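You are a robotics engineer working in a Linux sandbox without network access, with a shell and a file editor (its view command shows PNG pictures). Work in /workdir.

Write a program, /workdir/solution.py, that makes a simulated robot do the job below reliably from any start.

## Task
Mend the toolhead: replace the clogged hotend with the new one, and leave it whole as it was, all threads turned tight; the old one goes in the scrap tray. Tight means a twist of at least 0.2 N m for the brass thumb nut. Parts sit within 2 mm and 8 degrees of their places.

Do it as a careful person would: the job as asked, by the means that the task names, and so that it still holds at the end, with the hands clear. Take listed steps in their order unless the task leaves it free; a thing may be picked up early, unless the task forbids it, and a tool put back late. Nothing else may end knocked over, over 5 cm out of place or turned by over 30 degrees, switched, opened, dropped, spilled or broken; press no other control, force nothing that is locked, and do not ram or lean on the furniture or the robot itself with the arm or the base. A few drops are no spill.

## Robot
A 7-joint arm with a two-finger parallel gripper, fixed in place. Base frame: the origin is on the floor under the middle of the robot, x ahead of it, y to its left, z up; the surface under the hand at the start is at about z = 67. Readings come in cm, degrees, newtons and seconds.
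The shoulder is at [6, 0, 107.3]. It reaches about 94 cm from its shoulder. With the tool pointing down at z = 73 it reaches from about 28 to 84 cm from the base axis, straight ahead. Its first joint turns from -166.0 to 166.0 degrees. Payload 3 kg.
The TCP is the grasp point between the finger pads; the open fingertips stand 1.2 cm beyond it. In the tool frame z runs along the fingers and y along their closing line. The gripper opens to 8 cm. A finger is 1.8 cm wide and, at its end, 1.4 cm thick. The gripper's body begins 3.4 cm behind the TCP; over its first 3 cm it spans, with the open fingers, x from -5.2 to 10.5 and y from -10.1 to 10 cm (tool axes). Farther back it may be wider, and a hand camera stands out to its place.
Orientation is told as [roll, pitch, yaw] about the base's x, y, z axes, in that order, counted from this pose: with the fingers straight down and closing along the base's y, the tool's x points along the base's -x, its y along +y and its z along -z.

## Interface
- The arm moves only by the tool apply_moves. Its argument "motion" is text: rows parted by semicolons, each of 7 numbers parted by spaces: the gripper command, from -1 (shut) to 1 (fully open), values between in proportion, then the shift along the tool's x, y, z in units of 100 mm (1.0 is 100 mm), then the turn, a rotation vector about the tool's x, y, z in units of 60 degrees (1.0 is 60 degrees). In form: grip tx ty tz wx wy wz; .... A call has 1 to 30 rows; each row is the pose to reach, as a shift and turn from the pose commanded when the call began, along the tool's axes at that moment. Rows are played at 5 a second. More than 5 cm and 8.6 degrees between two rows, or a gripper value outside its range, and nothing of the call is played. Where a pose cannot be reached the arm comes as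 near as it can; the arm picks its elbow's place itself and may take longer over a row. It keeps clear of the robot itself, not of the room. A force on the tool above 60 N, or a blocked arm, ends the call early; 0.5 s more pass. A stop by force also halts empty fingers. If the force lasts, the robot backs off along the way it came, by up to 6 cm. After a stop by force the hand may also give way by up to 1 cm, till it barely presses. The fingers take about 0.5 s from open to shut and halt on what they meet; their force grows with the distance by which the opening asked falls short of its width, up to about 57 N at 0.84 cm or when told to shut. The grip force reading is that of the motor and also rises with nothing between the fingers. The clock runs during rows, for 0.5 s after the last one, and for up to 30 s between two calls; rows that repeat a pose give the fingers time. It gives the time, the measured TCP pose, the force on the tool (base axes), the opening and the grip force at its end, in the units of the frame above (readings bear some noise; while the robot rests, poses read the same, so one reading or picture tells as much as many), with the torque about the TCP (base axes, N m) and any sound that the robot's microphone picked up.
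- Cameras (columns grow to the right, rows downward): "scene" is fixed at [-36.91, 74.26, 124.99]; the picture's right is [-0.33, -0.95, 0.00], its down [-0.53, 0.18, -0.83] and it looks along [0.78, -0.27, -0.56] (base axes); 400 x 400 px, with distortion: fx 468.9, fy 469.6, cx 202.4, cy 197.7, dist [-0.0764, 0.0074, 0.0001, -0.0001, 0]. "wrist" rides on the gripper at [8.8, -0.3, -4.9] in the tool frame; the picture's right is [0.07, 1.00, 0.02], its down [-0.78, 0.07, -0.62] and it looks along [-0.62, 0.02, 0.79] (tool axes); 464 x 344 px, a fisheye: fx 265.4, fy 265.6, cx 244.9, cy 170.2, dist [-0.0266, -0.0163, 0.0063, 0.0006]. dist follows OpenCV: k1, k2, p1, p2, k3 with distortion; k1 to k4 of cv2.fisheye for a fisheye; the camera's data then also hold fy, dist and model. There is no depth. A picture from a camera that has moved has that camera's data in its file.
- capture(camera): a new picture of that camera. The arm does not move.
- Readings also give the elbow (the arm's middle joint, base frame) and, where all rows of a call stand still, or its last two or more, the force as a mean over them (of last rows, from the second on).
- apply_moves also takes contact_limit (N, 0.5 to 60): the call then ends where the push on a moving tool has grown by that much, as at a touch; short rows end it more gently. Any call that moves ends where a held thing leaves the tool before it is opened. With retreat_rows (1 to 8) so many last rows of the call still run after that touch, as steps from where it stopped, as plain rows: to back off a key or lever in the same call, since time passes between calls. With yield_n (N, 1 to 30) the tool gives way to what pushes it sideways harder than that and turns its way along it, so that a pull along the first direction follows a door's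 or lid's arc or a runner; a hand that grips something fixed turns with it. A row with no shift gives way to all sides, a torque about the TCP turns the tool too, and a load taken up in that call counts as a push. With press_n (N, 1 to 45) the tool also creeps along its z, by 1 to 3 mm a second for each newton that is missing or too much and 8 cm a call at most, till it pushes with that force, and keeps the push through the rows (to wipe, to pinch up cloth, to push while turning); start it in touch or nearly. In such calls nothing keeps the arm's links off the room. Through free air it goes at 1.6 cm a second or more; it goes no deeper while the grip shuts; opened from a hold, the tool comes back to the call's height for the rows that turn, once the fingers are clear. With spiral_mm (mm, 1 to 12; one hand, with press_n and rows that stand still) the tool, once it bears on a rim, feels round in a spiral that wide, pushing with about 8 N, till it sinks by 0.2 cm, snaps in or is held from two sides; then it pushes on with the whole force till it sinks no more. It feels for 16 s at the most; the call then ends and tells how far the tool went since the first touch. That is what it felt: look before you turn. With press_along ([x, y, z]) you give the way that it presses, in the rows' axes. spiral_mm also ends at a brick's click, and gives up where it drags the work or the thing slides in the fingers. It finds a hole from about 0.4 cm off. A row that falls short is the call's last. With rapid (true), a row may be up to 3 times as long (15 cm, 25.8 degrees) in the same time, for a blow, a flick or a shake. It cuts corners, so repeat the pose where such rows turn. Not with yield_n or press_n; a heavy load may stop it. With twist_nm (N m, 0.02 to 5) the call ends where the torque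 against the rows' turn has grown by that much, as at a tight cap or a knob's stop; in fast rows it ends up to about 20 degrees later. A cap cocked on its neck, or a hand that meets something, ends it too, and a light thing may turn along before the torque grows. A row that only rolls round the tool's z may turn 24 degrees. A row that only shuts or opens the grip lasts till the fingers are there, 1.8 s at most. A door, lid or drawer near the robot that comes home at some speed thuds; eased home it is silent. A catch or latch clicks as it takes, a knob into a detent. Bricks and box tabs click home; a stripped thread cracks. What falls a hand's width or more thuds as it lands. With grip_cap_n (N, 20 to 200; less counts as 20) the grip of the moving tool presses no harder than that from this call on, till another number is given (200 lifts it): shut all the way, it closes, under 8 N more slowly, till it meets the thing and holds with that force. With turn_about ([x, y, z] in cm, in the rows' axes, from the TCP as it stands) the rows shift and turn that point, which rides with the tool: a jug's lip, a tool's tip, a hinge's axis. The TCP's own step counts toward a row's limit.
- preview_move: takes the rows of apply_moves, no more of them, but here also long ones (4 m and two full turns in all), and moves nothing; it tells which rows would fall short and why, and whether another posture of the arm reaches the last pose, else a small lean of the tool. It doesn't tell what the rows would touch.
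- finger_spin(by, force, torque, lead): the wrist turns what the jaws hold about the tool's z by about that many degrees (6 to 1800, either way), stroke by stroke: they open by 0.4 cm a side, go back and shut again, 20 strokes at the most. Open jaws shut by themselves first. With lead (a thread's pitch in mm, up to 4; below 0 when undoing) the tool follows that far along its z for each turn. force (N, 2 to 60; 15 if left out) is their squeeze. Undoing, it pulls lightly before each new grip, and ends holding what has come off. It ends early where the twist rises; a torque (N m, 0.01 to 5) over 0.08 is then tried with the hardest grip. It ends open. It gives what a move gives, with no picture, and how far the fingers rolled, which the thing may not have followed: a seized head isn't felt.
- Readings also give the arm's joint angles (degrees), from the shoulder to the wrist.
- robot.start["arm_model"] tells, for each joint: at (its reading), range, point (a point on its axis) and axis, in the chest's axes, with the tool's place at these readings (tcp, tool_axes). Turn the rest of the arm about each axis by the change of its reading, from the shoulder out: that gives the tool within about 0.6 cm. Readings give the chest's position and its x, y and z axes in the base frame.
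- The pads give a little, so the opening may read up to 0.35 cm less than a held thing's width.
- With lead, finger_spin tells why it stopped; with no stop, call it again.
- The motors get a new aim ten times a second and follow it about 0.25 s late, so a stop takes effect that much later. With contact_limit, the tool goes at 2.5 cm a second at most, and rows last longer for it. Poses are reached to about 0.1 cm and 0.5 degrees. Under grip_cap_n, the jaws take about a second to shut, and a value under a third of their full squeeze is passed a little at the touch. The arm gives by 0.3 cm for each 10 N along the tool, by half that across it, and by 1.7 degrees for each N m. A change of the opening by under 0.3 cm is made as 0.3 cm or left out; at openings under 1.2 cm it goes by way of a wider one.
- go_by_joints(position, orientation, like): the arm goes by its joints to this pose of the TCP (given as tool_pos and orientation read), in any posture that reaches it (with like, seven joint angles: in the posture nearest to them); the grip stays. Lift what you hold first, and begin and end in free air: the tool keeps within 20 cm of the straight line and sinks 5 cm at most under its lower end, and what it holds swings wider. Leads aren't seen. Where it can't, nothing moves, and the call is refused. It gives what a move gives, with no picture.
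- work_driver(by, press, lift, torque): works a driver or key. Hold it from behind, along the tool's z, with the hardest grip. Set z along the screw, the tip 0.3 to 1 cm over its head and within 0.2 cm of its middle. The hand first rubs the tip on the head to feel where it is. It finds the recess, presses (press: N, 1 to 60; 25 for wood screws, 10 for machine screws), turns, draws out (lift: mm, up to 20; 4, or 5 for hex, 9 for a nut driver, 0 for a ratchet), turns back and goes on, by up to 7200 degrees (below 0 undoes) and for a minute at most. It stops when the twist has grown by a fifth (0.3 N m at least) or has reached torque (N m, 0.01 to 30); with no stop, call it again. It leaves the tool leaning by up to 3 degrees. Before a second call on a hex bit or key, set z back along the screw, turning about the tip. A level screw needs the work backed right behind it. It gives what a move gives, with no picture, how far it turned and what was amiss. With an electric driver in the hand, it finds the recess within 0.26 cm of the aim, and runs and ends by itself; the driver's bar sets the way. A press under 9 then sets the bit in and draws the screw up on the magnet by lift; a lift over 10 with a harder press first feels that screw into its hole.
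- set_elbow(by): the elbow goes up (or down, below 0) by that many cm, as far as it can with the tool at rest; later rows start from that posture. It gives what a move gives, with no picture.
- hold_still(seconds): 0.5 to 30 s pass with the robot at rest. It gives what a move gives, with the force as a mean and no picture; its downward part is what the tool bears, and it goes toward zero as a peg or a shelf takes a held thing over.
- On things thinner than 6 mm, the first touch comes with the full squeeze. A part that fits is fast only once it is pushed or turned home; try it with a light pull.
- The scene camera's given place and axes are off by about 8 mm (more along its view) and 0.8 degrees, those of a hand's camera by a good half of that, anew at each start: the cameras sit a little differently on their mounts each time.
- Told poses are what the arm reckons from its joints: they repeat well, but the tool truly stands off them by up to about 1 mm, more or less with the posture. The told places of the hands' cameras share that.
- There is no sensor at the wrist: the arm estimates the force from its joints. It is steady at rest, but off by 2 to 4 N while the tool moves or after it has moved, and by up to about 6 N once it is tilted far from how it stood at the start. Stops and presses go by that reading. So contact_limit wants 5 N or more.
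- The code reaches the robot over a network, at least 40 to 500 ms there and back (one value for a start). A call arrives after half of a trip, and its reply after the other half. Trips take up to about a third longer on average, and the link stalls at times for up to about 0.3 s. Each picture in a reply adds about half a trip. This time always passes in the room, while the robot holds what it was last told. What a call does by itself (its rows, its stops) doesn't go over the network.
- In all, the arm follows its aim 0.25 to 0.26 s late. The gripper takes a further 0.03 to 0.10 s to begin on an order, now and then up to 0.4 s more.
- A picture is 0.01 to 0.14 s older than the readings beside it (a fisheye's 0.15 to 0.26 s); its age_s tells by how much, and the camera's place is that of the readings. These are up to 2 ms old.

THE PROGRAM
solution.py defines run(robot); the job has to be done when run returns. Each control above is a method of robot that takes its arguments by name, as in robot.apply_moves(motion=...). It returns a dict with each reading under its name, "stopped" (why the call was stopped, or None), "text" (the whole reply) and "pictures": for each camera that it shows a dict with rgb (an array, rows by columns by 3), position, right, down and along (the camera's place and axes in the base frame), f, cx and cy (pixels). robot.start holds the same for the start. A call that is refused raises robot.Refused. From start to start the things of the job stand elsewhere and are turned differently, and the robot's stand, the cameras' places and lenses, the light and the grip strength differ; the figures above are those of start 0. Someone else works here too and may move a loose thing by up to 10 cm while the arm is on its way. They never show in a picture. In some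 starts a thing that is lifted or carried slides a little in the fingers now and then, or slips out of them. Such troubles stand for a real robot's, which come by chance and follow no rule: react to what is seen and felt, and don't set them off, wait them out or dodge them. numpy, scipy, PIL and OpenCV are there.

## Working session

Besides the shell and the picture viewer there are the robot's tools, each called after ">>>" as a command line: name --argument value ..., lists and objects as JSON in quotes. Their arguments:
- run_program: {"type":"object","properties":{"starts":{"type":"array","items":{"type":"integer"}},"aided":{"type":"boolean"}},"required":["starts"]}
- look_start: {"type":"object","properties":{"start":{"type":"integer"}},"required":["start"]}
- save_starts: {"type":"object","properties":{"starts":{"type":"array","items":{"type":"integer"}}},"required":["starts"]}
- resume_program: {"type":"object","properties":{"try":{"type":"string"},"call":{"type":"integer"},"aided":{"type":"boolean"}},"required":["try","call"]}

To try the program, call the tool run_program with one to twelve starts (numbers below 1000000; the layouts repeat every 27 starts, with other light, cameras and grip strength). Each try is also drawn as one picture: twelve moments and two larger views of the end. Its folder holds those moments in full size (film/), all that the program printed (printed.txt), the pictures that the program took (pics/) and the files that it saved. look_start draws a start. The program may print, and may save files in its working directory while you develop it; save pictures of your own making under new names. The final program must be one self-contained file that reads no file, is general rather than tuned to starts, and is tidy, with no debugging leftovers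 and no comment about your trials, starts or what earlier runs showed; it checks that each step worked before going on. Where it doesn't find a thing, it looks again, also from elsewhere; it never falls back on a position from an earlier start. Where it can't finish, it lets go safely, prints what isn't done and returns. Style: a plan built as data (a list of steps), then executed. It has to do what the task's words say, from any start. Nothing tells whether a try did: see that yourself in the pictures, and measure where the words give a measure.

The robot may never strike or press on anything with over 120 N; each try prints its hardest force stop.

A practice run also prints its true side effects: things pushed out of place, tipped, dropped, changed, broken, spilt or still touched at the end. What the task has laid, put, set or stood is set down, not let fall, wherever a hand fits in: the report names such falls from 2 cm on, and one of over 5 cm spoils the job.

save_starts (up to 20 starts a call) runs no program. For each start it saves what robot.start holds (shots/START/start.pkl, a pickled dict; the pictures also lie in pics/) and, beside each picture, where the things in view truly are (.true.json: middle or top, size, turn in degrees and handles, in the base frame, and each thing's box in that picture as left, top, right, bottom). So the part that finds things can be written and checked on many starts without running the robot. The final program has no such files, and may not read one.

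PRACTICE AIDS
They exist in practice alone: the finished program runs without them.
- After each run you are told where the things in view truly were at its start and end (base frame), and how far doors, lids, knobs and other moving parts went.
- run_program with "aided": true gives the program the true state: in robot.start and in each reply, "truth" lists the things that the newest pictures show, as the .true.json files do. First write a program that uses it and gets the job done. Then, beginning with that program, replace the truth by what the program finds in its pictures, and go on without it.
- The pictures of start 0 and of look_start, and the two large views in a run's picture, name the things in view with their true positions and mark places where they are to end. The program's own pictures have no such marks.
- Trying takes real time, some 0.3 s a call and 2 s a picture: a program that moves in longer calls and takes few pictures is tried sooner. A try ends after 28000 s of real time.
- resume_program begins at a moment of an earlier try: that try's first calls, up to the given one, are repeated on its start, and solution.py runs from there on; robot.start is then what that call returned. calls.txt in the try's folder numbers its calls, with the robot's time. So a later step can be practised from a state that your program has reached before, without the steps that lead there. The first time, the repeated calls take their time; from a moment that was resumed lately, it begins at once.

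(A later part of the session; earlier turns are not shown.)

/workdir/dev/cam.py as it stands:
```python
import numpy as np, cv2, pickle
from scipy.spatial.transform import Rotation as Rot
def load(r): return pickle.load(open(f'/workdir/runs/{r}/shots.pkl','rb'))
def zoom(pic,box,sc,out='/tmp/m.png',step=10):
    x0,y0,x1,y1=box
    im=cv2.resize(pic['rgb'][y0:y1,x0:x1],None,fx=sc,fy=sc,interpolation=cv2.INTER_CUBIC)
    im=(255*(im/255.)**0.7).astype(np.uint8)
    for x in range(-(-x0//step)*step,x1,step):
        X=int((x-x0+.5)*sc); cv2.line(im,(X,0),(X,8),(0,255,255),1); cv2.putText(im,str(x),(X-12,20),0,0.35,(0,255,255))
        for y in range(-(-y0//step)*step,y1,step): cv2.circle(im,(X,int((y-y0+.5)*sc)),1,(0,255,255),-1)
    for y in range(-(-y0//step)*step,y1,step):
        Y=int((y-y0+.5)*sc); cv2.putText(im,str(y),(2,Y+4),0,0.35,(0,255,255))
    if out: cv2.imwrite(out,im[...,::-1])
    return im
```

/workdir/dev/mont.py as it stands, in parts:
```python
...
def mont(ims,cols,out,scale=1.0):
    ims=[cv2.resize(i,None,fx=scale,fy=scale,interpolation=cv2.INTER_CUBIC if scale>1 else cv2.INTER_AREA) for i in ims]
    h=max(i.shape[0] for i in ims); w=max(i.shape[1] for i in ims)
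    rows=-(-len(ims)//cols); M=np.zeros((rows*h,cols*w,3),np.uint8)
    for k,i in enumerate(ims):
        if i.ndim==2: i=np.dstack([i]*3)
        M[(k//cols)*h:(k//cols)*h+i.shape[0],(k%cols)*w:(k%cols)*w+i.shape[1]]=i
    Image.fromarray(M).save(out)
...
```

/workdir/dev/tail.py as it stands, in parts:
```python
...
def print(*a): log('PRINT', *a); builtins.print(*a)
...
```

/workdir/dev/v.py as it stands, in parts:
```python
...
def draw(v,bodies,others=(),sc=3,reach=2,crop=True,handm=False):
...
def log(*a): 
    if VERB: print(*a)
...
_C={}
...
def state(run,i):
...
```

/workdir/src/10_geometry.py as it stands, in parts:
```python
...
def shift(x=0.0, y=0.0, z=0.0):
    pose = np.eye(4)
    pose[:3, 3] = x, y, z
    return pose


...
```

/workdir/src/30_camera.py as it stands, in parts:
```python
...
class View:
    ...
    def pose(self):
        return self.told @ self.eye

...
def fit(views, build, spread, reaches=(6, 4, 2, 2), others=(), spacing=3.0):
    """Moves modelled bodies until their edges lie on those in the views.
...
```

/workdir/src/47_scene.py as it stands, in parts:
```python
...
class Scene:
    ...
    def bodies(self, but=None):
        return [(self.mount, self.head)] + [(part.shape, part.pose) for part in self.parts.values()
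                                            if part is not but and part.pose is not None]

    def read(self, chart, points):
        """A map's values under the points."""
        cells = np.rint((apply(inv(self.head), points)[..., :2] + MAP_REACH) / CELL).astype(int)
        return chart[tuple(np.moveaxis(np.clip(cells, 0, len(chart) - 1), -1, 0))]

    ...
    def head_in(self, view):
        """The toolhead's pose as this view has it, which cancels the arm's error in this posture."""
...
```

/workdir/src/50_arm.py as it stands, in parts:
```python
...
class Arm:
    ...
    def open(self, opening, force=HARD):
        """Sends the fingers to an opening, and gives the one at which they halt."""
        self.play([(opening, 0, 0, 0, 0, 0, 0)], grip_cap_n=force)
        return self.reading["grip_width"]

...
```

```bash
cd /workdir && grep -B3 " gap " runs/030_start8/log.txt | grep "shot\|gap" | head -12; grep -B3 " gap " runs/030_start13/log.txt | grep "shot\|gap" | head -6; cat > /tmp/a.py <<'E'
exec(open('/workdir/dev/v.py').read())
import re
ims=[]
for run,k,name in (('030_start8',4,'left nut'),('030_start13',2,'right nut')):
    L=open(f'/workdir/runs/{run}/log.txt').read().split('\n'); ids=[]
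    for l in L:
        m=re.search(r'shot (\d+)',l)
        if m: last=int(m.group(1))
        if ' gap ' in l: ids.append(last)
    view,sc=state(run,ids[k]); nut=sc.parts[name]
    seat=sc.head_in(view)@nut.seat
    for start in np.arange(0,0.9,0.2):
        def build(x): return [(nut.shape, shift(*x[1] * view.pose[:3, 0]) @ seat @ shift(z=start + x[0]))]
        x,c=fit([view],build,[0.2,0.1],(5,3,2),sc.bodies(but=nut)); print(run,sc.size,start,start+x[0],x[1],c)
        if start in (0,0.4): ims.append(draw(view,build(x),sc.bodies(but=nut),sc=5))
mont(ims,2,'/tmp/m.png')
E
python /tmp/a.py
```

```text
 456.2 shot 48
 456.2 gap right nut 0.48 0.89 [(63.4, -168.0), (67.6, 140.0)]
 511.8 shot 49
 511.8 gap right nut 0.03 0.87 [(63.4, -168.0), (67.2, 120.0)]
 619.3 shot 54
 619.3 gap left nut 0.52 0.81 [(67.7, 103.0), (67.2, 91.0)]
 687.0 shot 55
 687.0 gap left nut 0.09 0.78 [(67.2, 58.0), (67.2, 91.0)]
 705.0 shot 56
 705.0 gap left nut 0.29 0.76 [(67.2, 57.0), (67.2, 91.0)]
 736.1 shot 57
 736.1 gap left nut 0.28 0.78 [(67.2, 56.0), (67.2, 91.0)]
 436.9 shot 40
 436.9 gap right nut 0.63 0.89 [(73.2, -131.0), (78.3, -130.0)]
 501.7 shot 41
 501.7 gap right nut 0.12 0.86 [(73.2, -131.0), (77.8, -51.0)]
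 521.0 shot 42
 521.0 gap right nut 0.12 0.89 [(73.2, -131.0), (77.8, -53.0)]
030_start8 0.9149975731072506 0.0 0.28270377726085627 0.011790137618803431 0.7524514582484819
030_start8 0.9149975731072506 0.2 0.2847433836867655 0.011576736774518159 0.7507032059945201
030_start8 0.9149975731072506 0.4 0.28648320338185773 0.011563149223456894 0.7574219907064573
030_start8 0.9149975731072506 0.6000000000000001 0.2897440192131491 0.011536724862889716 0.7604213913470083
030_start8 0.9149975731072506 0.8 0.9098290909989466 -0.009930540264053682 0.14998388072671412
030_start13 1.1123981828339755 0.0 0.12368856643079143 0.09879117276335667 0.8906158177198562
030_start13 1.1123981828339755 0.2 0.12535508353148306 0.09850175634183525 0.8813465759817478
030_start13 1.1123981828339755 0.4 0.12724416698598218 0.09868591226190254 0.8728316315507467
030_start13 1.1123981828339755 0.6000000000000001 0.5119416318950553 0.07786888398319855 0.13113613957944123
030_start13 1.1123981828339755 0.8 0.6911680881308229 0.06475242688704892 0.1555591287284062
```

View /tmp/m.png

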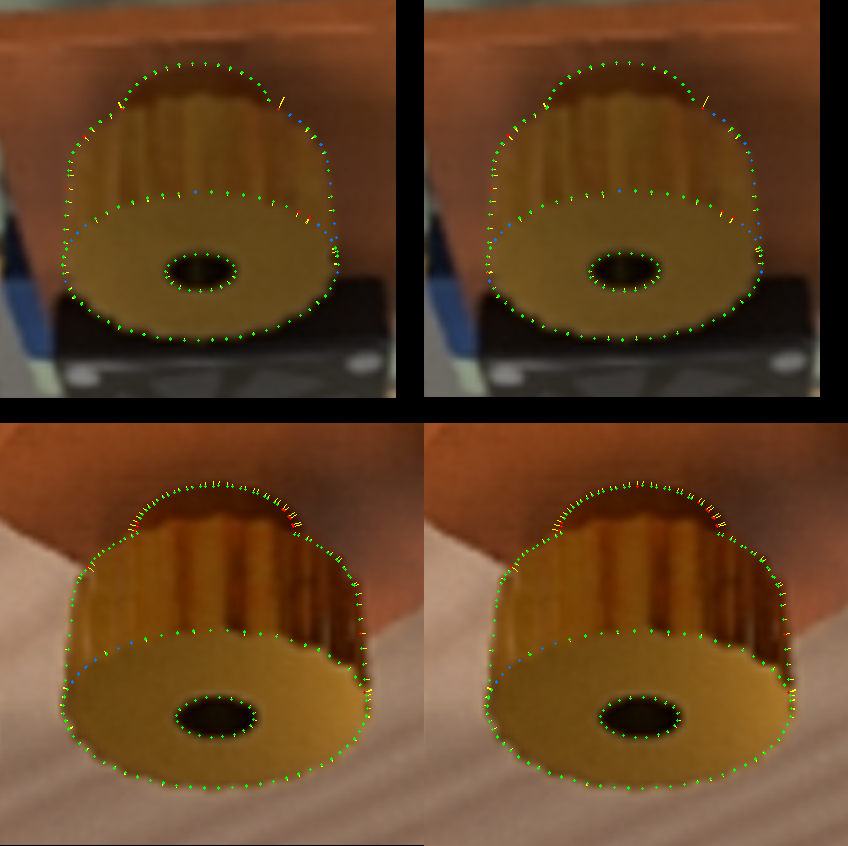

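```bash
cd /workdir && cat > /tmp/a.py <<'E'
exec(open('/workdir/dev/v.py').read())
import re
for S in (4,5,8,10,12,13,14,16,17):
    run=f'030_start{S}'
    L=open(f'/workdir/runs/{run}/log.txt').read().split('\n'); ids=[]
    for l in L:
        m=re.search(r'shot (\d+)',l)
        if m: last=int(m.group(1))
        m=re.search(r' gap (\w+ nut) (\S+)',l)
        if m: ids.append((last,m.group(1),m.group(2)))
    out=[]
    for i,name,g in ids[:6]:
        view,sc=state(run,i); nut=sc.parts[name]; seat=sc.head@nut.seat; f=[]
        for start in np.arange(0,0.9,0.2):
            def build(x): return [(nut.shape, shift(*x[1] * view.pose[:3, 0]) @ seat @ shift(z=start + x[0]))]
            x,c=fit([view],build,[0.2,0.1],(5,3,2),sc.bodies(but=nut)); f.append((c,start+x[0]))
        out.append(f'{g}->{max(f)[1]:.2f}')
    print(S,round(sc.size,2),out); _C.clear()
E
python /tmp/a.py; grep "head_in" runs/030_start8/log.txt | head -20
```

```text
4 0.99 ['0.58->0.53', '0.09->0.05', '0.07->0.05', '0.55->0.56', '0.05->0.10']
5 0.91 ['0.60->0.58', '0.02->0.03', '0.62->0.57', '0.04->0.01']
8 0.91 ['0.48->0.50', '0.03->0.06', '0.52->0.49', '0.09->0.05', '0.29->0.08', '0.28->0.06']
10 1.09 ['0.61->0.62', '0.08->0.07', '0.61->0.62', '0.08->0.10']
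12 1.08 ['0.56->0.59', '0.03->0.06', '0.60->0.61', '0.07->0.09']
13 1.11 ['0.63->0.54', '0.12->0.03', '0.12->0.06', '0.13->0.03', '0.12->0.04', '0.12->0.05']
14 1.09 ['0.58->0.56', '0.09->0.08', '0.53->0.56', '0.05->0.10']
16 0.91 ['0.50->0.50', '0.03->0.01', '0.50->0.50', '0.04->0.04']
17 1.04 ['0.57->0.52', '0.07->0.03', '0.56->0.58', '0.05->0.05']
 331.1 head_in [-0.01  0.01  0.   -0.02  0.    0.04] 0.61
 353.4 head_in [ 0.03 -0.01 -0.02  0.03 -0.01  0.06] 0.77
 395.1 head_in [-0.02 -0.01 -0.01  0.    0.    0.03] 0.74
 411.6 head_in [ 0.   -0.01 -0.03 -0.   -0.03  0.07] 0.83
 436.5 head_in [ 0.04 -0.08  0.05  0.05  0.02 -0.02] 0.70
 456.2 head_in [-0.01 -0.03  0.    0.02  0.03 -0.02] 0.86
 511.8 head_in [-0.02 -0.03  0.01  0.03  0.04 -0.02] 0.88
 599.0 head_in [ 0.02 -0.02 -0.01 -0.    0.   -0.06] 0.76
 619.3 head_in [ 0.02  0.02 -0.01 -0.03  0.01  0.  ] 0.74
 687.0 head_in [ 0.02  0.03 -0.01 -0.03  0.01 -0.  ] 0.71
 705.0 head_in [ 0.04  0.26 -0.03 -0.04  0.02 -0.01] 0.69
 736.1 head_in [ 0.03  0.27 -0.04 -0.05  0.02 -0.01] 0.71
 766.1 head_in [ 0.03  0.27 -0.02 -0.05  0.01 -0.01] 0.71
 796.5 head_in [ 0.01  0.01 -0.01 -0.03  0.01  0.  ] 0.72
 814.8 head_in [ 0.01  0.27 -0.02 -0.05  0.01 -0.02] 0.69
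 845.4 head_in [ 0.04  0.09 -0.03 -0.03  0.01  0.  ] 0.67
 863.5 head_in [ 0.03  0.26 -0.04 -0.04  0.01 -0.  ] 0.70
 894.1 head_in [ 0.03  0.25 -0.03 -0.04  0.01 -0.  ] 0.67
 925.2 head_in [ 0.02  0.26 -0.01 -0.04  0.01 -0.01] 0.70
 956.0 head_in [ 0.02  0.23 -0.02 -0.04  0.01 -0.01] 0.68
```

```bash
cd /workdir && grep  "=====\|PRINT\|est right\|set_down\|grip right\|insert" runs/030_start15/log.txt | cut -c1-250 | uniq | head -120
```

```text
   0.0 ===== find the toolhead
  21.7 ===== measure the toolhead
  63.2 ===== look over the bench
  83.2 ===== unscrew the right nut
 164.0 ===== set the right nut aside
 165.3   est right nut [ 0.08 -4.39  6.2 ] true [-0.01 -4.35  6.24] err [ 0.09 -0.04 -0.04] dyaw 74.50 tilt 0.43 [72.5, 74.2]
 169.8 PRINT set the right nut aside: the right nut has slipped out of the fingers
 169.8 ===== set the right nut aside
 177.2   est right nut [ 17.78 -15.98   0.77] true [ 17.24 -15.55   1.14] err [ 0.55 -0.43 -0.37] dyaw 68.42 tilt 64.40 [66.7, 69.8]
 187.3   est right nut [ 17.41 -15.36   0.89] true [ 17.24 -15.55   1.14] err [ 0.17  0.19 -0.25] dyaw 156.04 tilt 62.70 [66.7, 69.8]
 187.3 grip right nut 576.61 0.20 [array([[-0.43, -0.25,  0.87, -1.04],       [-0.5 ,  0.87, -0.  , -0.  ],       [-0.75, -0.43, -0.5 ,  1.99],       [ 0.  ,  0.  ,  0.  ,  1.  ]]), np.float64(2.1137985295997024), np.float64(2.7137985295997025)]
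 193.3   est right nut [ 17.4  -15.4    0.92] true [ 17.24 -15.55   1.14] err [ 0.17  0.15 -0.22] dyaw 156.09 tilt 63.78 [66.7, 69.8]
 193.3 grip right nut 469.89 0.14 [array([[-0.43, -0.25,  0.87, -1.04],       [-0.5 ,  0.87, -0.  , -0.  ],       [-0.75, -0.43, -0.5 ,  1.99],       [ 0.  ,  0.  ,  0.  ,  1.  ]]), np.float64(2.1137985295997024), np.float64(2.7137985295997025)]
 204.4   est right nut [ 17.44 -15.72   2.24] true [ 17.45 -15.63   2.44] err [-0.   -0.09 -0.2 ] dyaw -149.34 tilt 62.02 [68.1, 71.2]
 210.7 PRINT set the right nut aside: the right nut has slipped out of the fingers
 210.7 ===== set the right nut aside
 215.9   est right nut [ -7.18 -10.14   0.87] true [ -7.1  -10.1    0.84] err [-0.08 -0.03  0.03] dyaw 139.17 tilt 175.98 [67.2, 68.9]
 226.1   est right nut [ -7.14 -10.13   0.84] true [ -7.1  -10.1    0.84] err [-0.05 -0.03 -0.  ] dyaw 139.24 tilt 177.22 [67.2, 68.9]
 226.1 grip right nut 260.29 -0.01 [array([[-0.81,  0.47, -0.34,  0.41],       [-0.5 , -0.87,  0.  , -0.  ],       [-0.3 ,  0.17,  0.94,  0.06],       [ 0.  ,  0.  ,  0.  ,  1.  ]]), np.float64(2.1137985295997024), np.float64(3.313798529599702)]
 231.1   est right nut [ -7.16 -10.14   0.85] true [ -7.1  -10.1    0.84] err [-0.06 -0.04  0.01] dyaw 139.24 tilt 177.24 [67.2, 68.9]
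 231.1 grip right nut 260.28 -0.04 [array([[-0.81,  0.47, -0.34,  0.41],       [-0.5 , -0.87,  0.  , -0.  ],       [-0.3 ,  0.17,  0.94,  0.06],       [ 0.  ,  0.  ,  0.  ,  1.  ]]), np.float64(2.1137985295997024), np.float64(3.313798529599702)]
 242.0   est right nut [ -7.2  -10.16   2.5 ] true [ -7.1  -10.1    2.44] err [-0.1  -0.05  0.06] dyaw -11.74 tilt 175.42 [68.8, 70.5]
 249.9 set_down right nut -28.00 -0.24 -0.03
 252.7 ===== unscrew the left nut
 334.1 ===== set the left nut aside
 347.0 set_down left nut -0.25 0.13 0.01
 349.6 ===== take off the shroud
 377.1 set_down shroud 0.21 0.41 0.06
 379.8 ===== put the clogged hotend in the scrap tray
 425.8 set_down clogged hotend -1.47 0.12 0.06
 431.4 ===== fit the new hotend
 465.5 set_down new hotend -11.22 -0.20 0.00
 512.8 insert new hotend (0, 0) [ 0.01 -0.05  0.05]
 526.0 ===== put the shroud back
 558.1 insert shroud (0, 0) [ 0.03  0.   -0.04]
 570.6 ===== start the right nut
 574.6   est right nut [-7.07 -8.43  0.88] yaw -18.05 tilt 176.72
 584.5   est right nut [-7.04 -8.47  0.86] yaw -17.98 tilt 177.57
 584.5 grip right nut 259.29 0.00 [array([[-0.49,  0.85, -0.17,  0.21],       [-0.87, -0.5 , -0.  ,  0.  ],       [-0.09,  0.15,  0.98, -0.2 ],       [ 0.  ,  0.  ,  0.  ,  1.  ]]), np.float64(2.1137985295997024), np.float64(3.313798529599702)]
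 590.8   est right nut [-7.05 -8.47  0.85] yaw -17.99 tilt 177.12
 590.8 grip right nut 258.44 -0.01 [array([[-0.49,  0.85, -0.17,  0.21],       [-0.87, -0.5 , -0.  ,  0.  ],       [-0.09,  0.15,  0.98, -0.2 ],       [ 0.  ,  0.  ,  0.  ,  1.  ]]), np.float64(2.1137985295997024), np.float64(3.313798529599702)]
 601.5   est right nut [-7.14 -8.48  2.41] true [-7.05 -8.41  2.44] err [-0.09 -0.07 -0.03] dyaw 3.48 tilt 175.94 [68.7, 70.4]
 603.6   est right nut [-7.14 -8.49  2.42] true [-7.05 -8.41  2.44] err [-0.09 -0.08 -0.02] dyaw 4.48 tilt 175.42 [68.7, 70.4]
 611.7 set_down right nut -28.00 0.22 -0.05
 617.7   est right nut [-8.05 -8.58  1.41] yaw 179.92 tilt 139.47
 627.6   est right nut [-7.35 -8.53  0.8 ] yaw 53.83 tilt 177.76
 627.6 grip right nut 268.08 -0.04 [array([[-0.87, -0.5 , -0.  ,  0.  ],       [ 0.5 , -0.87,  0.  ,  0.  ],       [-0.  , -0.  ,  1.  , -0.21],       [ 0.  ,  0.  ,  0.  ,  1.  ]]), np.float64(2.1137985295997024), np.float64(3.313798529599702)]
 633.6   est right nut [-7.36 -8.53  0.82] yaw 53.83 tilt 177.81
 633.6 grip right nut 268.08 -0.04 [array([[-0.87, -0.5 , -0.  ,  0.  ],       [ 0.5 , -0.87,  0.  ,  0.  ],       [-0.  , -0.  ,  1.  , -0.21],       [ 0.  ,  0.  ,  0.  ,  1.  ]]), np.float64(2.1137985295997024), np.float64(3.313798529599702)]
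 644.2   est right nut [-7.34 -8.5   2.38] true [-7.41 -8.47  2.44] err [ 0.07 -0.03 -0.06] dyaw 0.50 tilt 177.85 [68.7, 70.4]
 646.4   est right nut [-7.34 -8.49  2.39] true [-7.41 -8.47  2.44] err [ 0.06 -0.02 -0.05] dyaw 0.50 tilt 177.61 [68.7, 70.4]
 654.2 set_down right nut -28.00 -0.54 -0.01
 660.5   est right nut [-8.55 -8.65  1.28] true [-7.98 -8.6   0.84] err [-0.58 -0.05  0.44] dyaw -13.73 tilt 150.51 [67.2, 68.9]
 660.5 grip right nut 206.39 -0.02 [array([[ 0.64,  0.  , -0.77,  0.92],       [ 0.  ,  1.  ,  0.  ,  0.  ],       [ 0.77,  0.  ,  0.64,  0.02],       [ 0.  ,  0.  ,  0.  ,  1.  ]]), np.float64(2.1137985295997024), np.float64(3.313798529599702)]
 665.8   est right nut [-8.37 -8.65  1.2 ] true [-7.98 -8.6   0.84] err [-0.4  -0.05  0.36] dyaw -13.54 tilt 156.03 [67.2, 68.9]
 665.8 grip right nut 216.39 -0.01 [array([[ 0.77,  0.  , -0.64,  0.77],       [ 0.  ,  1.  ,  0.  ,  0.  ],       [ 0.64,  0.  ,  0.77, -0.13],       [ 0.  ,  0.  ,  0.  ,  1.  ]]), np.float64(2.1137985295997024), np.float64(3.313798529599702)]
 676.3   est right nut [-7.96 -8.57  2.31] true [-7.98 -8.6   2.34] err [ 0.01  0.02 -0.03] dyaw -13.07 tilt 175.16 [68.7, 70.4]
 678.3   est right nut [-8.03 -8.57  2.39] true [-7.98 -8.6   2.34] err [-0.05  0.02  0.05] dyaw -13.09 tilt 174.40 [68.7, 70.4]
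 685.8 set_down right nut -28.00 0.72 -0.05
 691.9   est right nut [-7.73 -9.03  0.97] yaw -0.82 tilt 176.85
 701.7   est right nut [-7.64 -9.04  0.87] yaw -0.80 tilt 176.83
 701.7 grip right nut 258.19 -0.00 [array([[-0.85,  0.49, -0.17,  0.21],       [-0.5 , -0.87,  0.  ,  0.  ],       [-0.15,  0.09,  0.98, -0.2 ],       [ 0.  ,  0.  ,  0.  ,  1.  ]]), np.float64(2.1137985295997024), np.float64(3.313798529599702)]
 707.8   est right nut [-7.65 -9.03  0.84] yaw -0.81 tilt 176.76
 707.8 grip right nut 258.19 -0.01 [array([[-0.85,  0.49, -0.17,  0.21],       [-0.5 , -0.87,  0.  ,  0.  ],       [-0.15,  0.09,  0.98, -0.2 ],       [ 0.  ,  0.  ,  0.  ,  1.  ]]), np.float64(2.1137985295997024), np.float64(3.313798529599702)]
 718.5   est right nut [-7.61 -9.08  2.39] true [-7.56 -9.03  2.44] err [-0.05 -0.04 -0.05] dyaw 16.50 tilt 177.10 [68.7, 70.4]
 720.7   est right nut [-7.63 -9.1   2.42] true [-7.56 -9.03  2.44] err [-0.07 -0.07 -0.02] dyaw 16.50 tilt 176.62 [68.7, 70.4]
 728.5 set_down right nut -28.00 0.69 -0.02
 734.7   est right nut [-8.46 -9.09  1.35] yaw -179.35 tilt 142.06
 734.7 grip right nut 196.41 -0.12 [array([[ 0.5 ,  0.  , -0.87,  1.04],       [ 0.  ,  1.  ,  0.  ,  0.  ],       [ 0.87,  0.  ,  0.5 ,  0.19],       [ 0.  ,  0.  ,  0.  ,  1.  ]]), np.float64(2.1137985295997024), np.float64(3.313798529599702)]
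 740.4   est right nut [-8.19 -9.07  0.96] yaw -179.34 tilt 136.82
 740.4 grip right nut 208.36 -0.02 [array([[ 0.5 ,  0.  , -0.87,  1.04],       [ 0.  ,  1.  ,  0.  ,  0.  ],       [ 0.87,  0.  ,  0.5 ,  0.39],       [ 0.  ,  0.  ,  0.  ,  1.  ]]), np.float64(2.1137985295997024), np.float64(3.313798529599702)]
 750.6   est right nut [-8.31 -9.14  2.53] true [-7.78 -9.1   2.44] err [-0.53 -0.04  0.08] dyaw 15.83 tilt 137.32 [68.7, 70.4]
 752.7   est right nut [-8.31 -9.14  2.54] true [-7.78 -9.1   2.44] err [-0.54 -0.04  0.1 ] dyaw 15.83 tilt 137.43 [68.7, 70.4]
 760.3 set_down right nut -28.00 -0.32 -0.03
 762.8 PRINT start the right nut: the right nut cannot be taken squarely
 762.8 ===== start the right nut
 766.3   est right nut [-6.31 -9.27  0.54] true [-6.51 -9.27  0.84] err [ 0.2  0.  -0.3] dyaw -151.05 tilt 73.40 [67.2, 68.9]
 776.1   est right nut [-6.53 -9.3   0.85] true [-6.51 -9.27  0.84] err [-0.02 -0.03  0.  ] dyaw -110.96 tilt 176.75 [67.2, 68.9]
 776.1 grip right nut 258.41 -0.01 [array([[-0.98,  0.  , -0.17,  0.21],       [-0.  , -1.  ,  0.  ,  0.  ],       [-0.17,  0.  ,  0.98, -0.2 ],       [ 0.  ,  0.  ,  0.  ,  1.  ]]), np.float64(2.1137985295997024), np.float64(3.313798529599702)]
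 782.5   est right nut [-6.53 -9.3   0.84] true [-6.51 -9.27  0.84] err [-0.02 -0.03 -0.  ] dyaw -110.95 tilt 176.26 [67.2, 68.9]
 782.5 grip right nut 258.41 -0.00 [array([[-0.98,  0.  , -0.17,  0.21],       [-0.  , -1.  ,  0.  ,  0.  ],       [-0.17,  0.  ,  0.98, -0.2 ],       [ 0.  ,  0.  ,  0.  ,  1.  ]]), np.float64(2.1137985295997024), np.float64(3.313798529599702)]
 793.0   est right nut [-6.62 -9.35  2.52] true [-6.51 -9.27  2.44] err [-0.11 -0.08  0.07] dyaw 68.98 tilt 175.04 [68.8, 70.5]
 795.2   est right nut [-6.65 -9.36  2.54] true [-6.51 -9.27  2.44] err [-0.14 -0.09  0.1 ] dyaw 68.98 tilt 174.50 [68.8, 70.5]
 804.4 set_down right nut -28.00 0.75 -0.04
 810.6   est right nut [-7.28 -8.85  0.86] true [-7.2  -8.83  0.84] err [-0.08 -0.03  0.02] dyaw -107.26 tilt 177.03 [67.2, 68.9]
 820.5   est right nut [-7.24 -8.86  0.83] true [-7.2  -8.83  0.84] err [-0.04 -0.03 -0.01] dyaw -107.22 tilt 177.48 [67.2, 68.9]
 820.5 grip right nut 268.39 -0.04 [array([[-0.87,  0.5 , -0.  ,  0.  ],       [-0.5 , -0.87,  0.  ,  0.  ],       [-0.  ,  0.  ,  1.  , -0.21],       [ 0.  ,  0.  ,  0.  ,  1.  ]]), np.float64(2.1137985295997024), np.float64(3.313798529599702)]
 826.8   est right nut [-7.25 -8.85  0.82] true [-7.2  -8.83  0.84] err [-0.04 -0.02 -0.02] dyaw -107.23 tilt 177.52 [67.2, 68.9]
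 826.8 grip right nut 260.39 -0.01 [array([[-0.81,  0.47, -0.34,  0.41],       [-0.5 , -0.87,  0.  , -0.  ],       [-0.3 ,  0.17,  0.94,  0.06],       [ 0.  ,  0.  ,  0.  ,  1.  ]]), np.float64(2.1137985295997024), np.float64(3.313798529599702)]
 837.4   est right nut [-7.35 -8.86  2.46] true [-7.27 -8.76  2.44] err [-0.08 -0.11  0.01] dyaw 102.64 tilt 175.27 [68.7, 70.4]
 839.6   est right nut [-7.38 -8.89  2.5 ] true [-7.27 -8.76  2.44] err [-0.11 -0.13  0.06] dyaw 102.64 tilt 174.52 [68.7, 70.4]
 848.0 set_down right nut -28.00 -0.10 -0.02
 854.2   est right nut [-7.04 -8.68  0.86] true [-7.06 -8.69  0.84] err [0.01 0.01 0.02] dyaw -85.55 tilt 177.54 [67.2, 68.9]
 864.3   est right nut [-7.07 -8.71  0.88] true [-7.06 -8.69  0.84] err [-0.01 -0.02  0.04] dyaw -85.53 tilt 177.28 [67.2, 68.9]
 864.3 grip right nut 258.19 -0.01 [array([[-0.85,  0.49, -0.17,  0.21],       [-0.5 , -0.87,  0.  ,  0.  ],       [-0.15,  0.09,  0.98, -0.2 ],       [ 0.  ,  0.  ,  0.  ,  1.  ]]), np.float64(2.1137985295997024), np.float64(3.313798529599702)]
 870.0   est right nut [-7.07 -8.72  0.87] true [-7.06 -8.69  0.84] err [-0.01 -0.03  0.03] dyaw -85.56 tilt 176.18 [67.2, 68.9]
 870.0 grip right nut 258.18 -0.03 [array([[-0.85,  0.49, -0.17,  0.21],       [-0.5 , -0.87,  0.  ,  0.  ],       [-0.15,  0.09,  0.98, -0.2 ],       [ 0.  ,  0.  ,  0.  ,  1.  ]]), np.float64(2.1137985295997024), np.float64(3.313798529599702)]
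 880.6   est right nut [-7.13 -8.74  2.47] true [-7.06 -8.69  2.44] err [-0.07 -0.05  0.03] dyaw 124.60 tilt 175.07 [68.7, 70.4]
 882.8   est right nut [-7.16 -8.77  2.5 ] true [-7.06 -8.69  2.44] err [-0.1  -0.08  0.06] dyaw 124.59 tilt 174.43 [68.7, 70.4]
 890.5 set_down right nut -28.00 0.92 -0.01
 896.5   est right nut [-7.36 -8.91  0.89] true [-7.28 -8.9   0.84] err [-0.08 -0.01  0.04] dyaw -70.91 tilt 176.77 [67.2, 68.9]
 906.3   est right nut [-7.31 -8.89  0.83] true [-7.28 -8.9   0.84] err [-0.04  0.01 -0.02] dyaw -70.87 tilt 178.16 [67.2, 68.9]
 906.3 grip right nut 260.02 -0.01 [array([[-0.81,  0.47, -0.34,  0.41],       [-0.5 , -0.87,  0.  , -0.  ],       [-0.3 ,  0.17,  0.94,  0.06],       [ 0.  ,  0.  ,  0.  ,  1.  ]]), np.float64(2.1137985295997024), np.float64(3.313798529599702)]
 912.0   est right nut [-7.33 -8.9   0.83] true [-7.28 -8.9   0.84] err [-0.05 -0.   -0.01] dyaw -70.86 tilt 178.41 [67.2, 68.9]
 912.0 grip right nut 260.02 -0.01 [array([[-0.81,  0.47, -0.34,  0.41],       [-0.5 , -0.87,  0.  , -0.  ],       [-0.3 ,  0.17,  0.94,  0.06],       [ 0.  ,  0.  ,  0.  ,  1.  ]]), np.float64(2.1137985295997024), np.float64(3.313798529599702)]
 923.2   est right nut [-7.41 -8.94  2.43] true [-7.35 -8.97  2.44] err [-0.06  0.03 -0.01] dyaw 139.30 tilt 175.21 [68.7, 70.4]
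 925.3   est right nut [-7.44 -8.96  2.47] true [-7.42 -8.89  2.44] err [-0.02 -0.06  0.03] dyaw 139.30 tilt 174.52 [68.7, 70.4]
 933.5 set_down right nut -28.00 -0.07 -0.01
 939.7   est right nut [-7.07 -9.2   0.88] true [-7.07 -9.11  0.84] err [ 0.   -0.09  0.04] dyaw -39.91 tilt 177.29 [67.2, 68.9]
 949.9   est right nut [-7.07 -9.19  0.86] true [-7.07 -9.11  0.84] err [ 0.   -0.07  0.02] dyaw -39.89 tilt 177.59 [67.2, 68.9]
 949.9 grip right nut 258.11 -0.01 [array([[-0.85,  0.49, -0.17,  0.21],       [-0.5 , -0.87,  0.  ,  0.  ],       [-0.15,  0.09,  0.98, -0.2 ],       [ 0.  ,  0.  ,  0.  ,  1.  ]]), np.float64(2.1137985295997024), np.float64(3.313798529599702)]
 955.6   est right nut [-7.07 -9.19  0.83] true [-7.07 -9.11  0.84] err [-0.   -0.07 -0.01] dyaw -39.90 tilt 176.81 [67.2, 68.9]
 955.6 grip right nut 260.10 -0.03 [array([[-0.81,  0.47, -0.34,  0.41],       [-0.5 , -0.87,  0.  , -0.  ],       [-0.3 ,  0.17,  0.94,  0.06],       [ 0.  ,  0.  ,  0.  ,  1.  ]]), np.float64(2.1137985295997024), np.float64(3.313798529599702)]
 966.5   est right nut [-7.11 -9.19  2.44] true [-7.07 -9.11  2.44] err [-0.04 -0.08  0.  ] dyaw 168.91 tilt 175.21 [68.7, 70.4]
 968.6   est right nut [-7.16 -9.21  2.51] true [-7.07 -9.11  2.44] err [-0.09 -0.09  0.07] dyaw 168.91 tilt 174.48 [68.7, 70.4]
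 977.8 set_down right nut -28.00 -0.44 -0.00
 980.3 PRINT start the right nut: the right nut cannot be taken squarely
 980.3 ===== start the right nut
 983.9   est right nut [-7.08 -9.43  0.88] yaw -4.46 tilt 176.50
 993.6   est right nut [-7.05 -9.45  0.85] yaw -4.41 tilt 177.01
```

```bash
cd /workdir && awk '$1>=160 && $1<=216' runs/030_start15/log.txt | grep -v refine | cut -c1-420
```

```text
 161.3     . 79 apply [ 0.04 -4.43  6.21] -173.9 [-0.1  0. ] F [1.9, -0.4, 1.4] T -0.05 w 2.09 35.80 [  41   60   31   87  -40   44 -144]  
 162.5     . 80 apply [-0.03 -4.35  6.58] -174.0 [-0.1 -0. ] F [0.7, 0.3, -0.8] T -0.03 w 2.09 36.00 [  41   59   31   88  -40   44 -143]  
 162.5 lag -0.01 [0.7, 0.3, -0.8] [(71.0, 149.0), (71.8, 68.0)]
 164.0     . 81 apply [ 0.03 -4.41  7.29] -174.0 [-0.1 -0. ] F [1.2, -1.0, -2.1] T -0.07 w 2.09 35.90 [  41   58   32   88  -39   45 -143]  
 164.0 ===== set the right nut aside
 165.3     . 82 hold_ [ 0.01 -4.4   7.26] -174.0 [-0.1 -0. ] F [1.3, -0.8, -2.0] T -0.05 w 2.09 35.70 [  41   58   32   88  -39   45 -143]  
 165.3 shot 16
 165.3 in_hand right nut [ 0.09 -0.05  0.19  0.3   0.31  0.02] 0.90 1.84 2.61
 165.3 in_hand right nut [ 0.07 -0.01  0.01  0.08 -3.22  0.09] 0.44 1.84 2.61
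 165.3   est right nut [ 0.08 -4.39  6.2 ] true [-0.01 -4.35  6.24] err [ 0.09 -0.04 -0.04] dyaw 74.50 tilt 0.43 [72.5, 74.2]
 168.8     . 84 apply [-2.8  -5.82  6.49] 127.6 [ 0.  -0.3] F [0.1, -1.3, -0.6] T -0.01 w 0.00 27.50 [ 46  52  22  97 -29  37 -89] stopped in row 9: the held thing left the tool; the commanded pose is now the measured one stopped in row 9: the held thing left the tool; the commanded pose is now the measured one
 169.8     . 85 apply [-2.8  -5.83  6.48] 127.7 [-0.  -0.3] F [0.3, -0.2, 0.7] T -0.03 w 0.00 27.70 [ 46  52  22  97 -30  37 -89]  
 169.8 PRINT set the right nut aside: the right nut has slipped out of the fingers
 169.8 ===== set the right nut aside
 170.9     . 86 apply [-2.87 -5.81  8.22] 127.7 [-0.  -0.3] F [0.4, -1.0, -1.3] T 0.00 w 0.00 28.10 [ 46  50  23  98 -29  38 -90]  
 175.9     . 87 apply [-1.24 -5.92  8.27] -0.1 [ 0.3 -0.1] F [-0.1, -0.4, -0.6] T 0.05 w 8.02 0.10 [66 48  1 96  0 36 21]  
 177.2     . 88 hold_ [-1.24 -5.91  8.28] 0.1 [ 0.2 -0.1] F [0.1, -0.4, -0.7] T 0.05 w 8.02 0.10 [66 48  1 96 -1 36 20]  
 177.2 shot 17
 177.2   est right nut [ 17.78 -15.98   0.77] true [ 17.24 -15.55   1.14] err [ 0.55 -0.43 -0.37] dyaw 68.42 tilt 64.40 [66.7, 69.8]
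 181.1     . 90 apply [ 17.04 -15.32   8.  ] 60.2 [-12.2 -10.3] F [-0.4, -1.1, -0.3] T -0.03 w 8.02 0.00 [ 50  73  12  54 -16  38 -44]  
 182.3     . 91 hold_ [ 17.03 -15.33   7.96] 60.0 [-12.3 -10.3] F [0.7, -0.5, -1.0] T -0.02 w 8.02 0.10 [ 50  73  11  54 -16  38 -44]  
 182.3 shot 18
 186.0     . 93 apply [ 17.01 -15.05   7.97] -0.2 [  3.  -15.8] F [-0.9, -0.2, -0.6] T -0.10 w 8.02 0.00 [55 72  2 55 -3 37 11]  
 187.3     . 94 hold_ [ 17.   -15.     7.94] -0.1 [  2.9 -15.7] F [-1.1, 1.0, -1.4] T -0.13 w 8.02 0.10 [55 72  2 55 -3 37 11]  
 187.3 shot 19
 187.3   est right nut [ 17.41 -15.36   0.89] true [ 17.24 -15.55   1.14] err [ 0.17  0.19 -0.25] dyaw 156.04 tilt 62.70 [66.7, 69.8]
 187.3 grip right nut 576.61 0.20 [array([[-0.43, -0.25,  0.87, -1.04],       [-0.5 ,  0.87, -0.  , -0.  ],       [-0.75, -0.43, -0.5 ,  1.99],       [ 0.  ,  0.  ,  0.  ,  1.  ]]), np.float64(2.1137985295997024), np.float64(2.7137985295997025)]
 192.0     . 96 apply [ 15.15 -15.35   5.43] 82.4 [-26.9   0.8] F [0.0, 0.0, -1.8] T -0.05 w 2.74 0.00 [ 55  69   1  69 -29  19 -48]  
 193.3     . 97 hold_ [ 15.14 -15.28   5.42] 82.3 [-26.8   0.7] F [0.2, 0.0, -0.7] T -0.03 w 2.74 0.20 [ 55  69   1  69 -29  19 -48]  
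 193.3 shot 20
 193.3   est right nut [ 17.4  -15.4    0.92] true [ 17.24 -15.55   1.14] err [ 0.17  0.15 -0.22] dyaw 156.09 tilt 63.78 [66.7, 69.8]
 193.3 grip right nut 469.89 0.14 [array([[-0.43, -0.25,  0.87, -1.04],       [-0.5 ,  0.87, -0.  , -0.  ],       [-0.75, -0.43, -0.5 ,  1.99],       [ 0.  ,  0.  ,  0.  ,  1.  ]]), np.float64(2.1137985295997024), np.float64(2.7137985295997025)]
 195.3     . 99 apply [ 15.62 -15.56   4.57] 83.5 [-26.6  -0.4] F [0.5, -0.2, -2.4] T -0.04 w 2.74 0.00 [ 53  71   3  67 -28  18 -51]  
 196.5     . 100 apply [ 15.8  -15.55   4.1 ] 83.5 [-26.6  -0.4] F [0.9, -0.3, -1.9] T 0.09 w 2.74 0.00 [ 53  72   3  65 -28  19 -52]  
 198.3     . 101 apply [ 16.62 -15.63   2.36] 83.5 [-26.6  -0.4] F [1.1, 0.1, -0.9] T -0.02 w 2.74 0.00 [ 53  77   4  58 -27  21 -53]  
 199.8     . 102 apply [ 16.74 -15.62   2.58] 83.6 [-26.7  -0.5] F [-0.6, 1.5, 3.1] T -0.09 w 1.90 19.10 [ 53  77   4  58 -27  21 -54]  
 201.4     . 103 apply [ 16.75 -15.62   2.58] 83.7 [-26.5  -0.2] F [0.2, 1.4, 2.7] T -0.10 w 1.86 36.40 [ 53  77   4  58 -27  21 -54]  
 203.0     . 104 apply [ 16.68 -15.64   3.91] 83.7 [-26.2  -0.2] F [1.1, -0.1, -1.9] T -0.11 w 1.86 36.10 [ 53  75   4  60 -27  21 -54]  
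 204.4     . 105 hold_ [ 16.69 -15.63   3.91] 83.7 [-26.3  -0.2] F [1.3, -0.1, -1.8] T -0.11 w 1.86 36.00 [ 53  75   4  60 -27  21 -54]  
 204.4 shot 21
 204.4 in_hand right nut [ 0.22 -0.08  0.05  1.21  2.17 -0.33] 0.43 2.22 2.70
 204.4 in_hand right nut [ 0.07 -0.01  0.05  0.26  1.35  0.04] 0.38 2.22 2.70
 204.4   est right nut [ 17.44 -15.72   2.24] true [ 17.45 -15.63   2.44] err [-0.   -0.09 -0.2 ] dyaw -149.34 tilt 62.02 [68.1, 71.2]
 209.4     . 107 apply [ -4.21 -10.92   4.09] -28.2 [-4.1 40.2] F [0.9, 0.0, -0.3] T 0.26 w 1.22 0.10 [55 68  4 64 17 84 31] stopped in row 18: the held thing left the tool; the commanded pose is now the measured one stopped in row 18: the held thing left the tool; the commanded pose is now the measured one
 210.7     . 108 apply [ -4.25 -10.93   4.06] -28.1 [-4.  40.2] F [-0.5, -0.1, -0.8] T 0.28 w 0.00 27.10 [55 68  4 64 17 83 31]  
 210.7 PRINT set the right nut aside: the right nut has slipped out of the fingers
 210.7 ===== set the right nut aside
 211.8     . 109 apply [ -4.24 -10.96   6.25] -28.1 [-4.  40.2] F [-0.1, -0.3, -1.3] T 0.27 w 0.00 27.80 [54 65  4 67 17 84 32]  
 214.6     . 110 apply [ -3.66 -10.62   8.3 ] -0.1 [0.1 0.2] F [1.1, -0.4, -1.7] T 0.05 w 8.02 0.10 [ 64  43  -1 106   1  31  16]  
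 215.9     . 111 hold_ [ -3.64 -10.6    8.3 ] -0.1 [0.1 0.3] F [1.2, -0.1, -1.5] T 0.05 w 8.02 0.00 [ 64  43  -1 106   1  32  16]  
 215.9 shot 22
 215.9   est right nut [ -7.18 -10.14   0.87] true [ -7.1  -10.1    0.84] err [-0.08 -0.03  0.03] dyaw 139.17 tilt 175.98 [67.2, 68.9]
```

```bash
cd /workdir && grep  "=====\|PRINT\|est right\|set_down\|grip right\|insert" runs/030_start26/log.txt | cut -c1-170 | uniq | head -90
```

```text
   0.0 ===== find the toolhead
  13.3 ===== measure the toolhead
  49.6 ===== look over the bench
  65.9 ===== unscrew the right nut
 160.8 ===== set the right nut aside
 162.0   est right nut [ 0.   -5.19  7.32] true [-0.12 -5.24  7.28] err [0.12 0.05 0.05] dyaw -163.60 tilt 0.29 [83.2, 85.2]
 172.7 set_down right nut -0.03 -0.63 0.03
 175.2 ===== unscrew the left nut
 248.9 ===== set the left nut aside
 261.3 set_down left nut -0.38 -0.11 0.04
 263.2 ===== take off the shroud
 289.1 set_down shroud 0.01 0.37 -0.00
 291.3 ===== put the clogged hotend in the scrap tray
 323.7 set_down clogged hotend -1.57 0.54 0.13
 337.7 ===== fit the new hotend
 375.2 insert new hotend (0, 0) [0.04 0.08 0.99]
 387.6 insert new hotend (0, 0) [0.03 0.07 1.04]
 399.4 insert new hotend (-0.12, 0) [0.07 0.01 1.1 ]
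 410.0 insert new hotend (0.12, 0) [-0.04  0.06  1.15]
 424.1 insert new hotend (0, 0.1) [0.02 0.   0.88]
 436.1 insert new hotend (0, -0.1) [0.01 0.11 1.15]
 447.2 set_down new hotend -0.09 0.09 0.09
 449.1 PRINT fit the new hotend: the new hotend has not gone into its place
 449.1 ===== fit the new hotend
 469.6 PRINT fit the new hotend: the new hotend has slipped out of the fingers
 469.6 ===== fit the new hotend
 514.8 insert new hotend (0, 0) [0.05 0.01 0.08]
 526.3 ===== put the shroud back
 555.2 insert shroud (0, 0) [ 0.01  0.02 -0.02]
 566.8 ===== start the right nut
 570.4   est right nut [-9.91 -9.06  1.02] true [-9.92 -9.07  0.98] err [0.   0.01 0.04] dyaw -163.40 tilt 0.88 [76.9, 78.9]
 570.4 grip right nut -23.89 -0.78 [array([[-0.87, -0.5 ,  0.  ,  0.  ],       [-0.5 ,  0.87,  0.  ,  0.  ],       [ 0.  ,  0.  , -1.  ,  2.12],       [ 0.  ,  0.  ,  0. 
 577.0   est right nut [-9.87 -9.06  0.89] true [-9.92 -9.07  0.98] err [ 0.04  0.01 -0.08] dyaw -163.41 tilt 1.73 [76.9, 78.9]
 577.0 grip right nut -23.89 -0.62 [array([[-0.87, -0.5 ,  0.  ,  0.  ],       [-0.5 ,  0.87,  0.  ,  0.  ],       [ 0.  ,  0.  , -1.  ,  2.12],       [ 0.  ,  0.  ,  0. 
 586.7   est right nut [-9.89 -9.08  2.55] true [-9.92 -9.07  2.58] err [ 0.02 -0.01 -0.03] dyaw -135.20 tilt 1.45 [78.5, 80.5]
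 590.9 PRINT start the right nut: the right nut has slipped out of the fingers
 590.9 ===== start the right nut
 601.1   est right nut [-6.39 -3.38  1.18] true [-6.82 -3.46  1.48] err [ 0.43  0.08 -0.29] dyaw 40.74 tilt 57.24 [76.6, 80.2]
 610.6   est right nut [-6.23 -3.41  0.91] true [-6.82 -3.46  1.48] err [ 0.59  0.05 -0.56] dyaw 40.75 tilt 58.84 [76.6, 80.2]
 610.6 grip right nut 0.91 -0.07 [array([[ 0.98, -0.  , -0.17,  0.25],       [-0.  , -1.  ,  0.  ,  0.  ],       [-0.17,  0.  , -0.98,  2.3 ],       [ 0.  ,  0.  ,  0.  ,
 618.7   est right nut [-6.36 -3.44  0.97] true [-6.82 -3.46  1.48] err [ 0.46  0.01 -0.51] dyaw 40.75 tilt 58.04 [76.6, 80.2]
 618.7 grip right nut 0.89 -0.14 [array([[ 0.98, -0.  , -0.17,  0.25],       [-0.  , -1.  ,  0.  ,  0.  ],       [-0.17,  0.  , -0.98,  2.3 ],       [ 0.  ,  0.  ,  0.  ,
 628.2   est right nut [-6.57 -3.43  2.58] true [-6.9  -3.39  3.18] err [ 0.33 -0.04 -0.59] dyaw -140.27 tilt 60.14 [78.2, 82.0]
 630.0   est right nut [-6.56 -3.44  2.58] true [-6.9  -3.39  3.18] err [ 0.34 -0.04 -0.6 ] dyaw -140.27 tilt 60.57 [78.2, 82.0]
 640.8 set_down right nut -12.66 0.30 -0.20
 646.0   est right nut [-9.98 -9.03  1.11] true [-9.85 -9.    0.98] err [-0.13 -0.03  0.13] dyaw -155.69 tilt 175.56 [76.9, 78.9]
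 655.0   est right nut [-9.92 -9.04  1.04] true [-9.85 -9.    0.98] err [-0.07 -0.04  0.06] dyaw -155.65 tilt 176.53 [76.9, 78.9]
 655.0 grip right nut 258.29 -0.03 [array([[-0.85,  0.49, -0.17,  0.25],       [-0.5 , -0.87,  0.  ,  0.  ],       [-0.15,  0.09,  0.98, -0.48],       [ 0.  ,  0.  ,  0. 
 661.1   est right nut [-9.93 -9.02  0.99] true [-9.85 -9.    0.98] err [-0.08 -0.03  0.02] dyaw -155.67 tilt 176.33 [76.9, 78.9]
 661.1 grip right nut 258.29 -0.03 [array([[-0.85,  0.49, -0.17,  0.25],       [-0.5 , -0.87,  0.  ,  0.  ],       [-0.15,  0.09,  0.98, -0.48],       [ 0.  ,  0.  ,  0. 
 671.1   est right nut [-9.96 -9.01  2.54] true [-9.92 -9.07  2.58] err [-0.04  0.07 -0.03] dyaw 54.62 tilt 174.28 [78.5, 80.5]
 672.8   est right nut [-9.97 -9.01  2.55] true [-9.92 -9.07  2.58] err [-0.05  0.07 -0.03] dyaw 54.62 tilt 174.29 [78.5, 80.5]
 679.4 set_down right nut -28.00 -0.12 -0.09
 684.6   est right nut [-8.27 -9.37  1.05] yaw -24.13 tilt 175.48
 693.4   est right nut [-8.23 -9.39  1.01] yaw -24.04 tilt 177.24
 693.4 grip right nut 258.25 -0.02 [array([[-0.49,  0.85, -0.17,  0.25],       [-0.87, -0.5 , -0.  ,  0.  ],       [-0.09,  0.15,  0.98, -0.48],       [ 0.  ,  0.  ,  0. 
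 700.1   est right nut [-8.23 -9.4   0.99] yaw -24.07 tilt 176.56
 700.1 grip right nut 258.25 -0.01 [array([[-0.49,  0.85, -0.17,  0.25],       [-0.87, -0.5 , -0.  ,  0.  ],       [-0.09,  0.15,  0.98, -0.48],       [ 0.  ,  0.  ,  0. 
 710.2   est right nut [-8.28 -9.46  2.6 ] true [-8.17 -9.48  2.58] err [-0.11  0.02  0.02] dyaw 105.44 tilt 174.04 [78.5, 80.5]
 712.0   est right nut [-8.31 -9.49  2.64] true [-8.17 -9.48  2.58] err [-0.14 -0.01  0.06] dyaw 105.44 tilt 173.66 [78.5, 80.5]
 719.1 set_down right nut -28.00 0.28 -0.10
 724.7   est right nut [-8.57 -9.1   1.18] true [-8.42 -9.15  0.98] err [-0.15  0.04  0.2 ] dyaw -91.12 tilt 175.21 [76.9, 78.9]
 733.8   est right nut [-8.45 -9.12  1.  ] true [-8.42 -9.15  0.98] err [-0.03  0.03  0.02] dyaw -91.04 tilt 177.09 [76.9, 78.9]
 733.8 grip right nut 260.20 -0.00 [array([[-0.81,  0.47, -0.34,  0.48],       [-0.5 , -0.87,  0.  , -0.  ],       [-0.3 ,  0.17,  0.94, -0.22],       [ 0.  ,  0.  ,  0. 
 740.1   est right nut [-8.48 -9.11  1.02] true [-8.42 -9.15  0.98] err [-0.06  0.04  0.04] dyaw -91.09 tilt 176.29 [76.9, 78.9]
 740.1 grip right nut 258.21 -0.00 [array([[-0.85,  0.49, -0.17,  0.25],       [-0.5 , -0.87,  0.  ,  0.  ],       [-0.15,  0.09,  0.98, -0.48],       [ 0.  ,  0.  ,  0. 
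 750.5   est right nut [-8.55 -9.16  2.54] true [-8.42 -9.15  2.58] err [-0.14 -0.02 -0.03] dyaw 118.62 tilt 174.74 [78.5, 80.5]
 752.2   est right nut [-8.55 -9.16  2.54] true [-8.42 -9.15  2.58] err [-0.13 -0.01 -0.03] dyaw 118.73 tilt 174.40 [78.5, 80.5]
 758.9 set_down right nut -28.00 -0.08 -0.10
 764.7   est right nut [-8.24 -9.4   1.17] yaw -14.81 tilt 174.74
 773.9   est right nut [-8.14 -9.42  1.04] yaw -14.74 tilt 176.37
 773.9 grip right nut 258.16 -0.02 [array([[-0.85,  0.49, -0.17,  0.25],       [-0.5 , -0.87,  0.  ,  0.  ],       [-0.15,  0.09,  0.98, -0.48],       [ 0.  ,  0.  ,  0. 
 780.3   est right nut [-8.14 -9.41  1.01] yaw -14.77 tilt 175.89
 780.3 grip right nut 258.16 -0.03 [array([[-0.85,  0.49, -0.17,  0.25],       [-0.5 , -0.87,  0.  ,  0.  ],       [-0.15,  0.09,  0.98, -0.48],       [ 0.  ,  0.  ,  0. 
 790.0   est right nut [-8.16 -9.44  2.59] true [-8.11 -9.4   2.58] err [-0.05 -0.04  0.02] dyaw 151.06 tilt 174.36 [78.5, 80.5]
 791.7   est right nut [-8.14 -9.43  2.58] true [-8.11 -9.4   2.58] err [-0.03 -0.03  0.  ] dyaw 152.06 tilt 174.19 [78.5, 80.5]
 798.2 set_down right nut -28.00 0.01 -0.12
 800.6 PRINT start the right nut: the right nut cannot be taken squarely
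 800.6 ===== start the right nut
 803.6   est right nut [-8.65 -9.05  1.19] true [-8.49 -9.08  0.98] err [-0.16  0.03  0.22] dyaw -39.51 tilt 175.52 [76.9, 78.9]
 812.9   est right nut [-8.56 -9.08  0.99] true [-8.49 -9.08  0.98] err [-0.07  0.01  0.02] dyaw -39.42 tilt 177.46 [76.9, 78.9]
 812.9 grip right nut 265.49 0.00 [array([[-0.49,  0.85, -0.17,  0.25],       [-0.87, -0.5 , -0.  ,  0.  ],       [-0.09,  0.15,  0.98, -0.48],       [ 0.  ,  0.  ,  0.  
 820.1   est right nut [-8.57 -9.09  0.99] true [-8.49 -9.08  0.98] err [-0.08 -0.    0.01] dyaw -39.45 tilt 176.37 [76.9, 78.9]
 820.1 grip right nut 260.52 -0.03 [array([[-0.47,  0.81, -0.34,  0.48],       [-0.87, -0.5 , -0.  ,  0.  ],       [-0.17,  0.3 ,  0.94, -0.22],       [ 0.  ,  0.  ,  0. 
 830.9 PRINT start the right nut: the right nut has slipped out of the fingers
 830.9 ===== start the right nut
 835.8   est right nut [-8.63 -9.08  1.12] true [-8.49 -9.08  0.98] err [-0.14 -0.    0.14] dyaw -52.27 tilt 176.02 [76.9, 78.9]
 844.7   est right nut [-8.54 -9.11  0.94] true [-8.49 -9.08  0.98] err [-0.05 -0.03 -0.04] dyaw -52.20 tilt 177.54 [76.9, 78.9]
 844.7 grip right nut 268.41 -0.03 [array([[-0.5 ,  0.87, -0.  ,  0.  ],       [-0.87, -0.5 ,  0.  ,  0.  ],       [-0.  ,  0.  ,  1.  , -0.5 ],       [ 0.  ,  0.  ,  0. 
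 849.3   est right nut [-8.55 -9.1   0.94] true [-8.49 -9.08  0.98] err [-0.06 -0.02 -0.04] dyaw -52.21 tilt 177.65 [76.9, 78.9]
```

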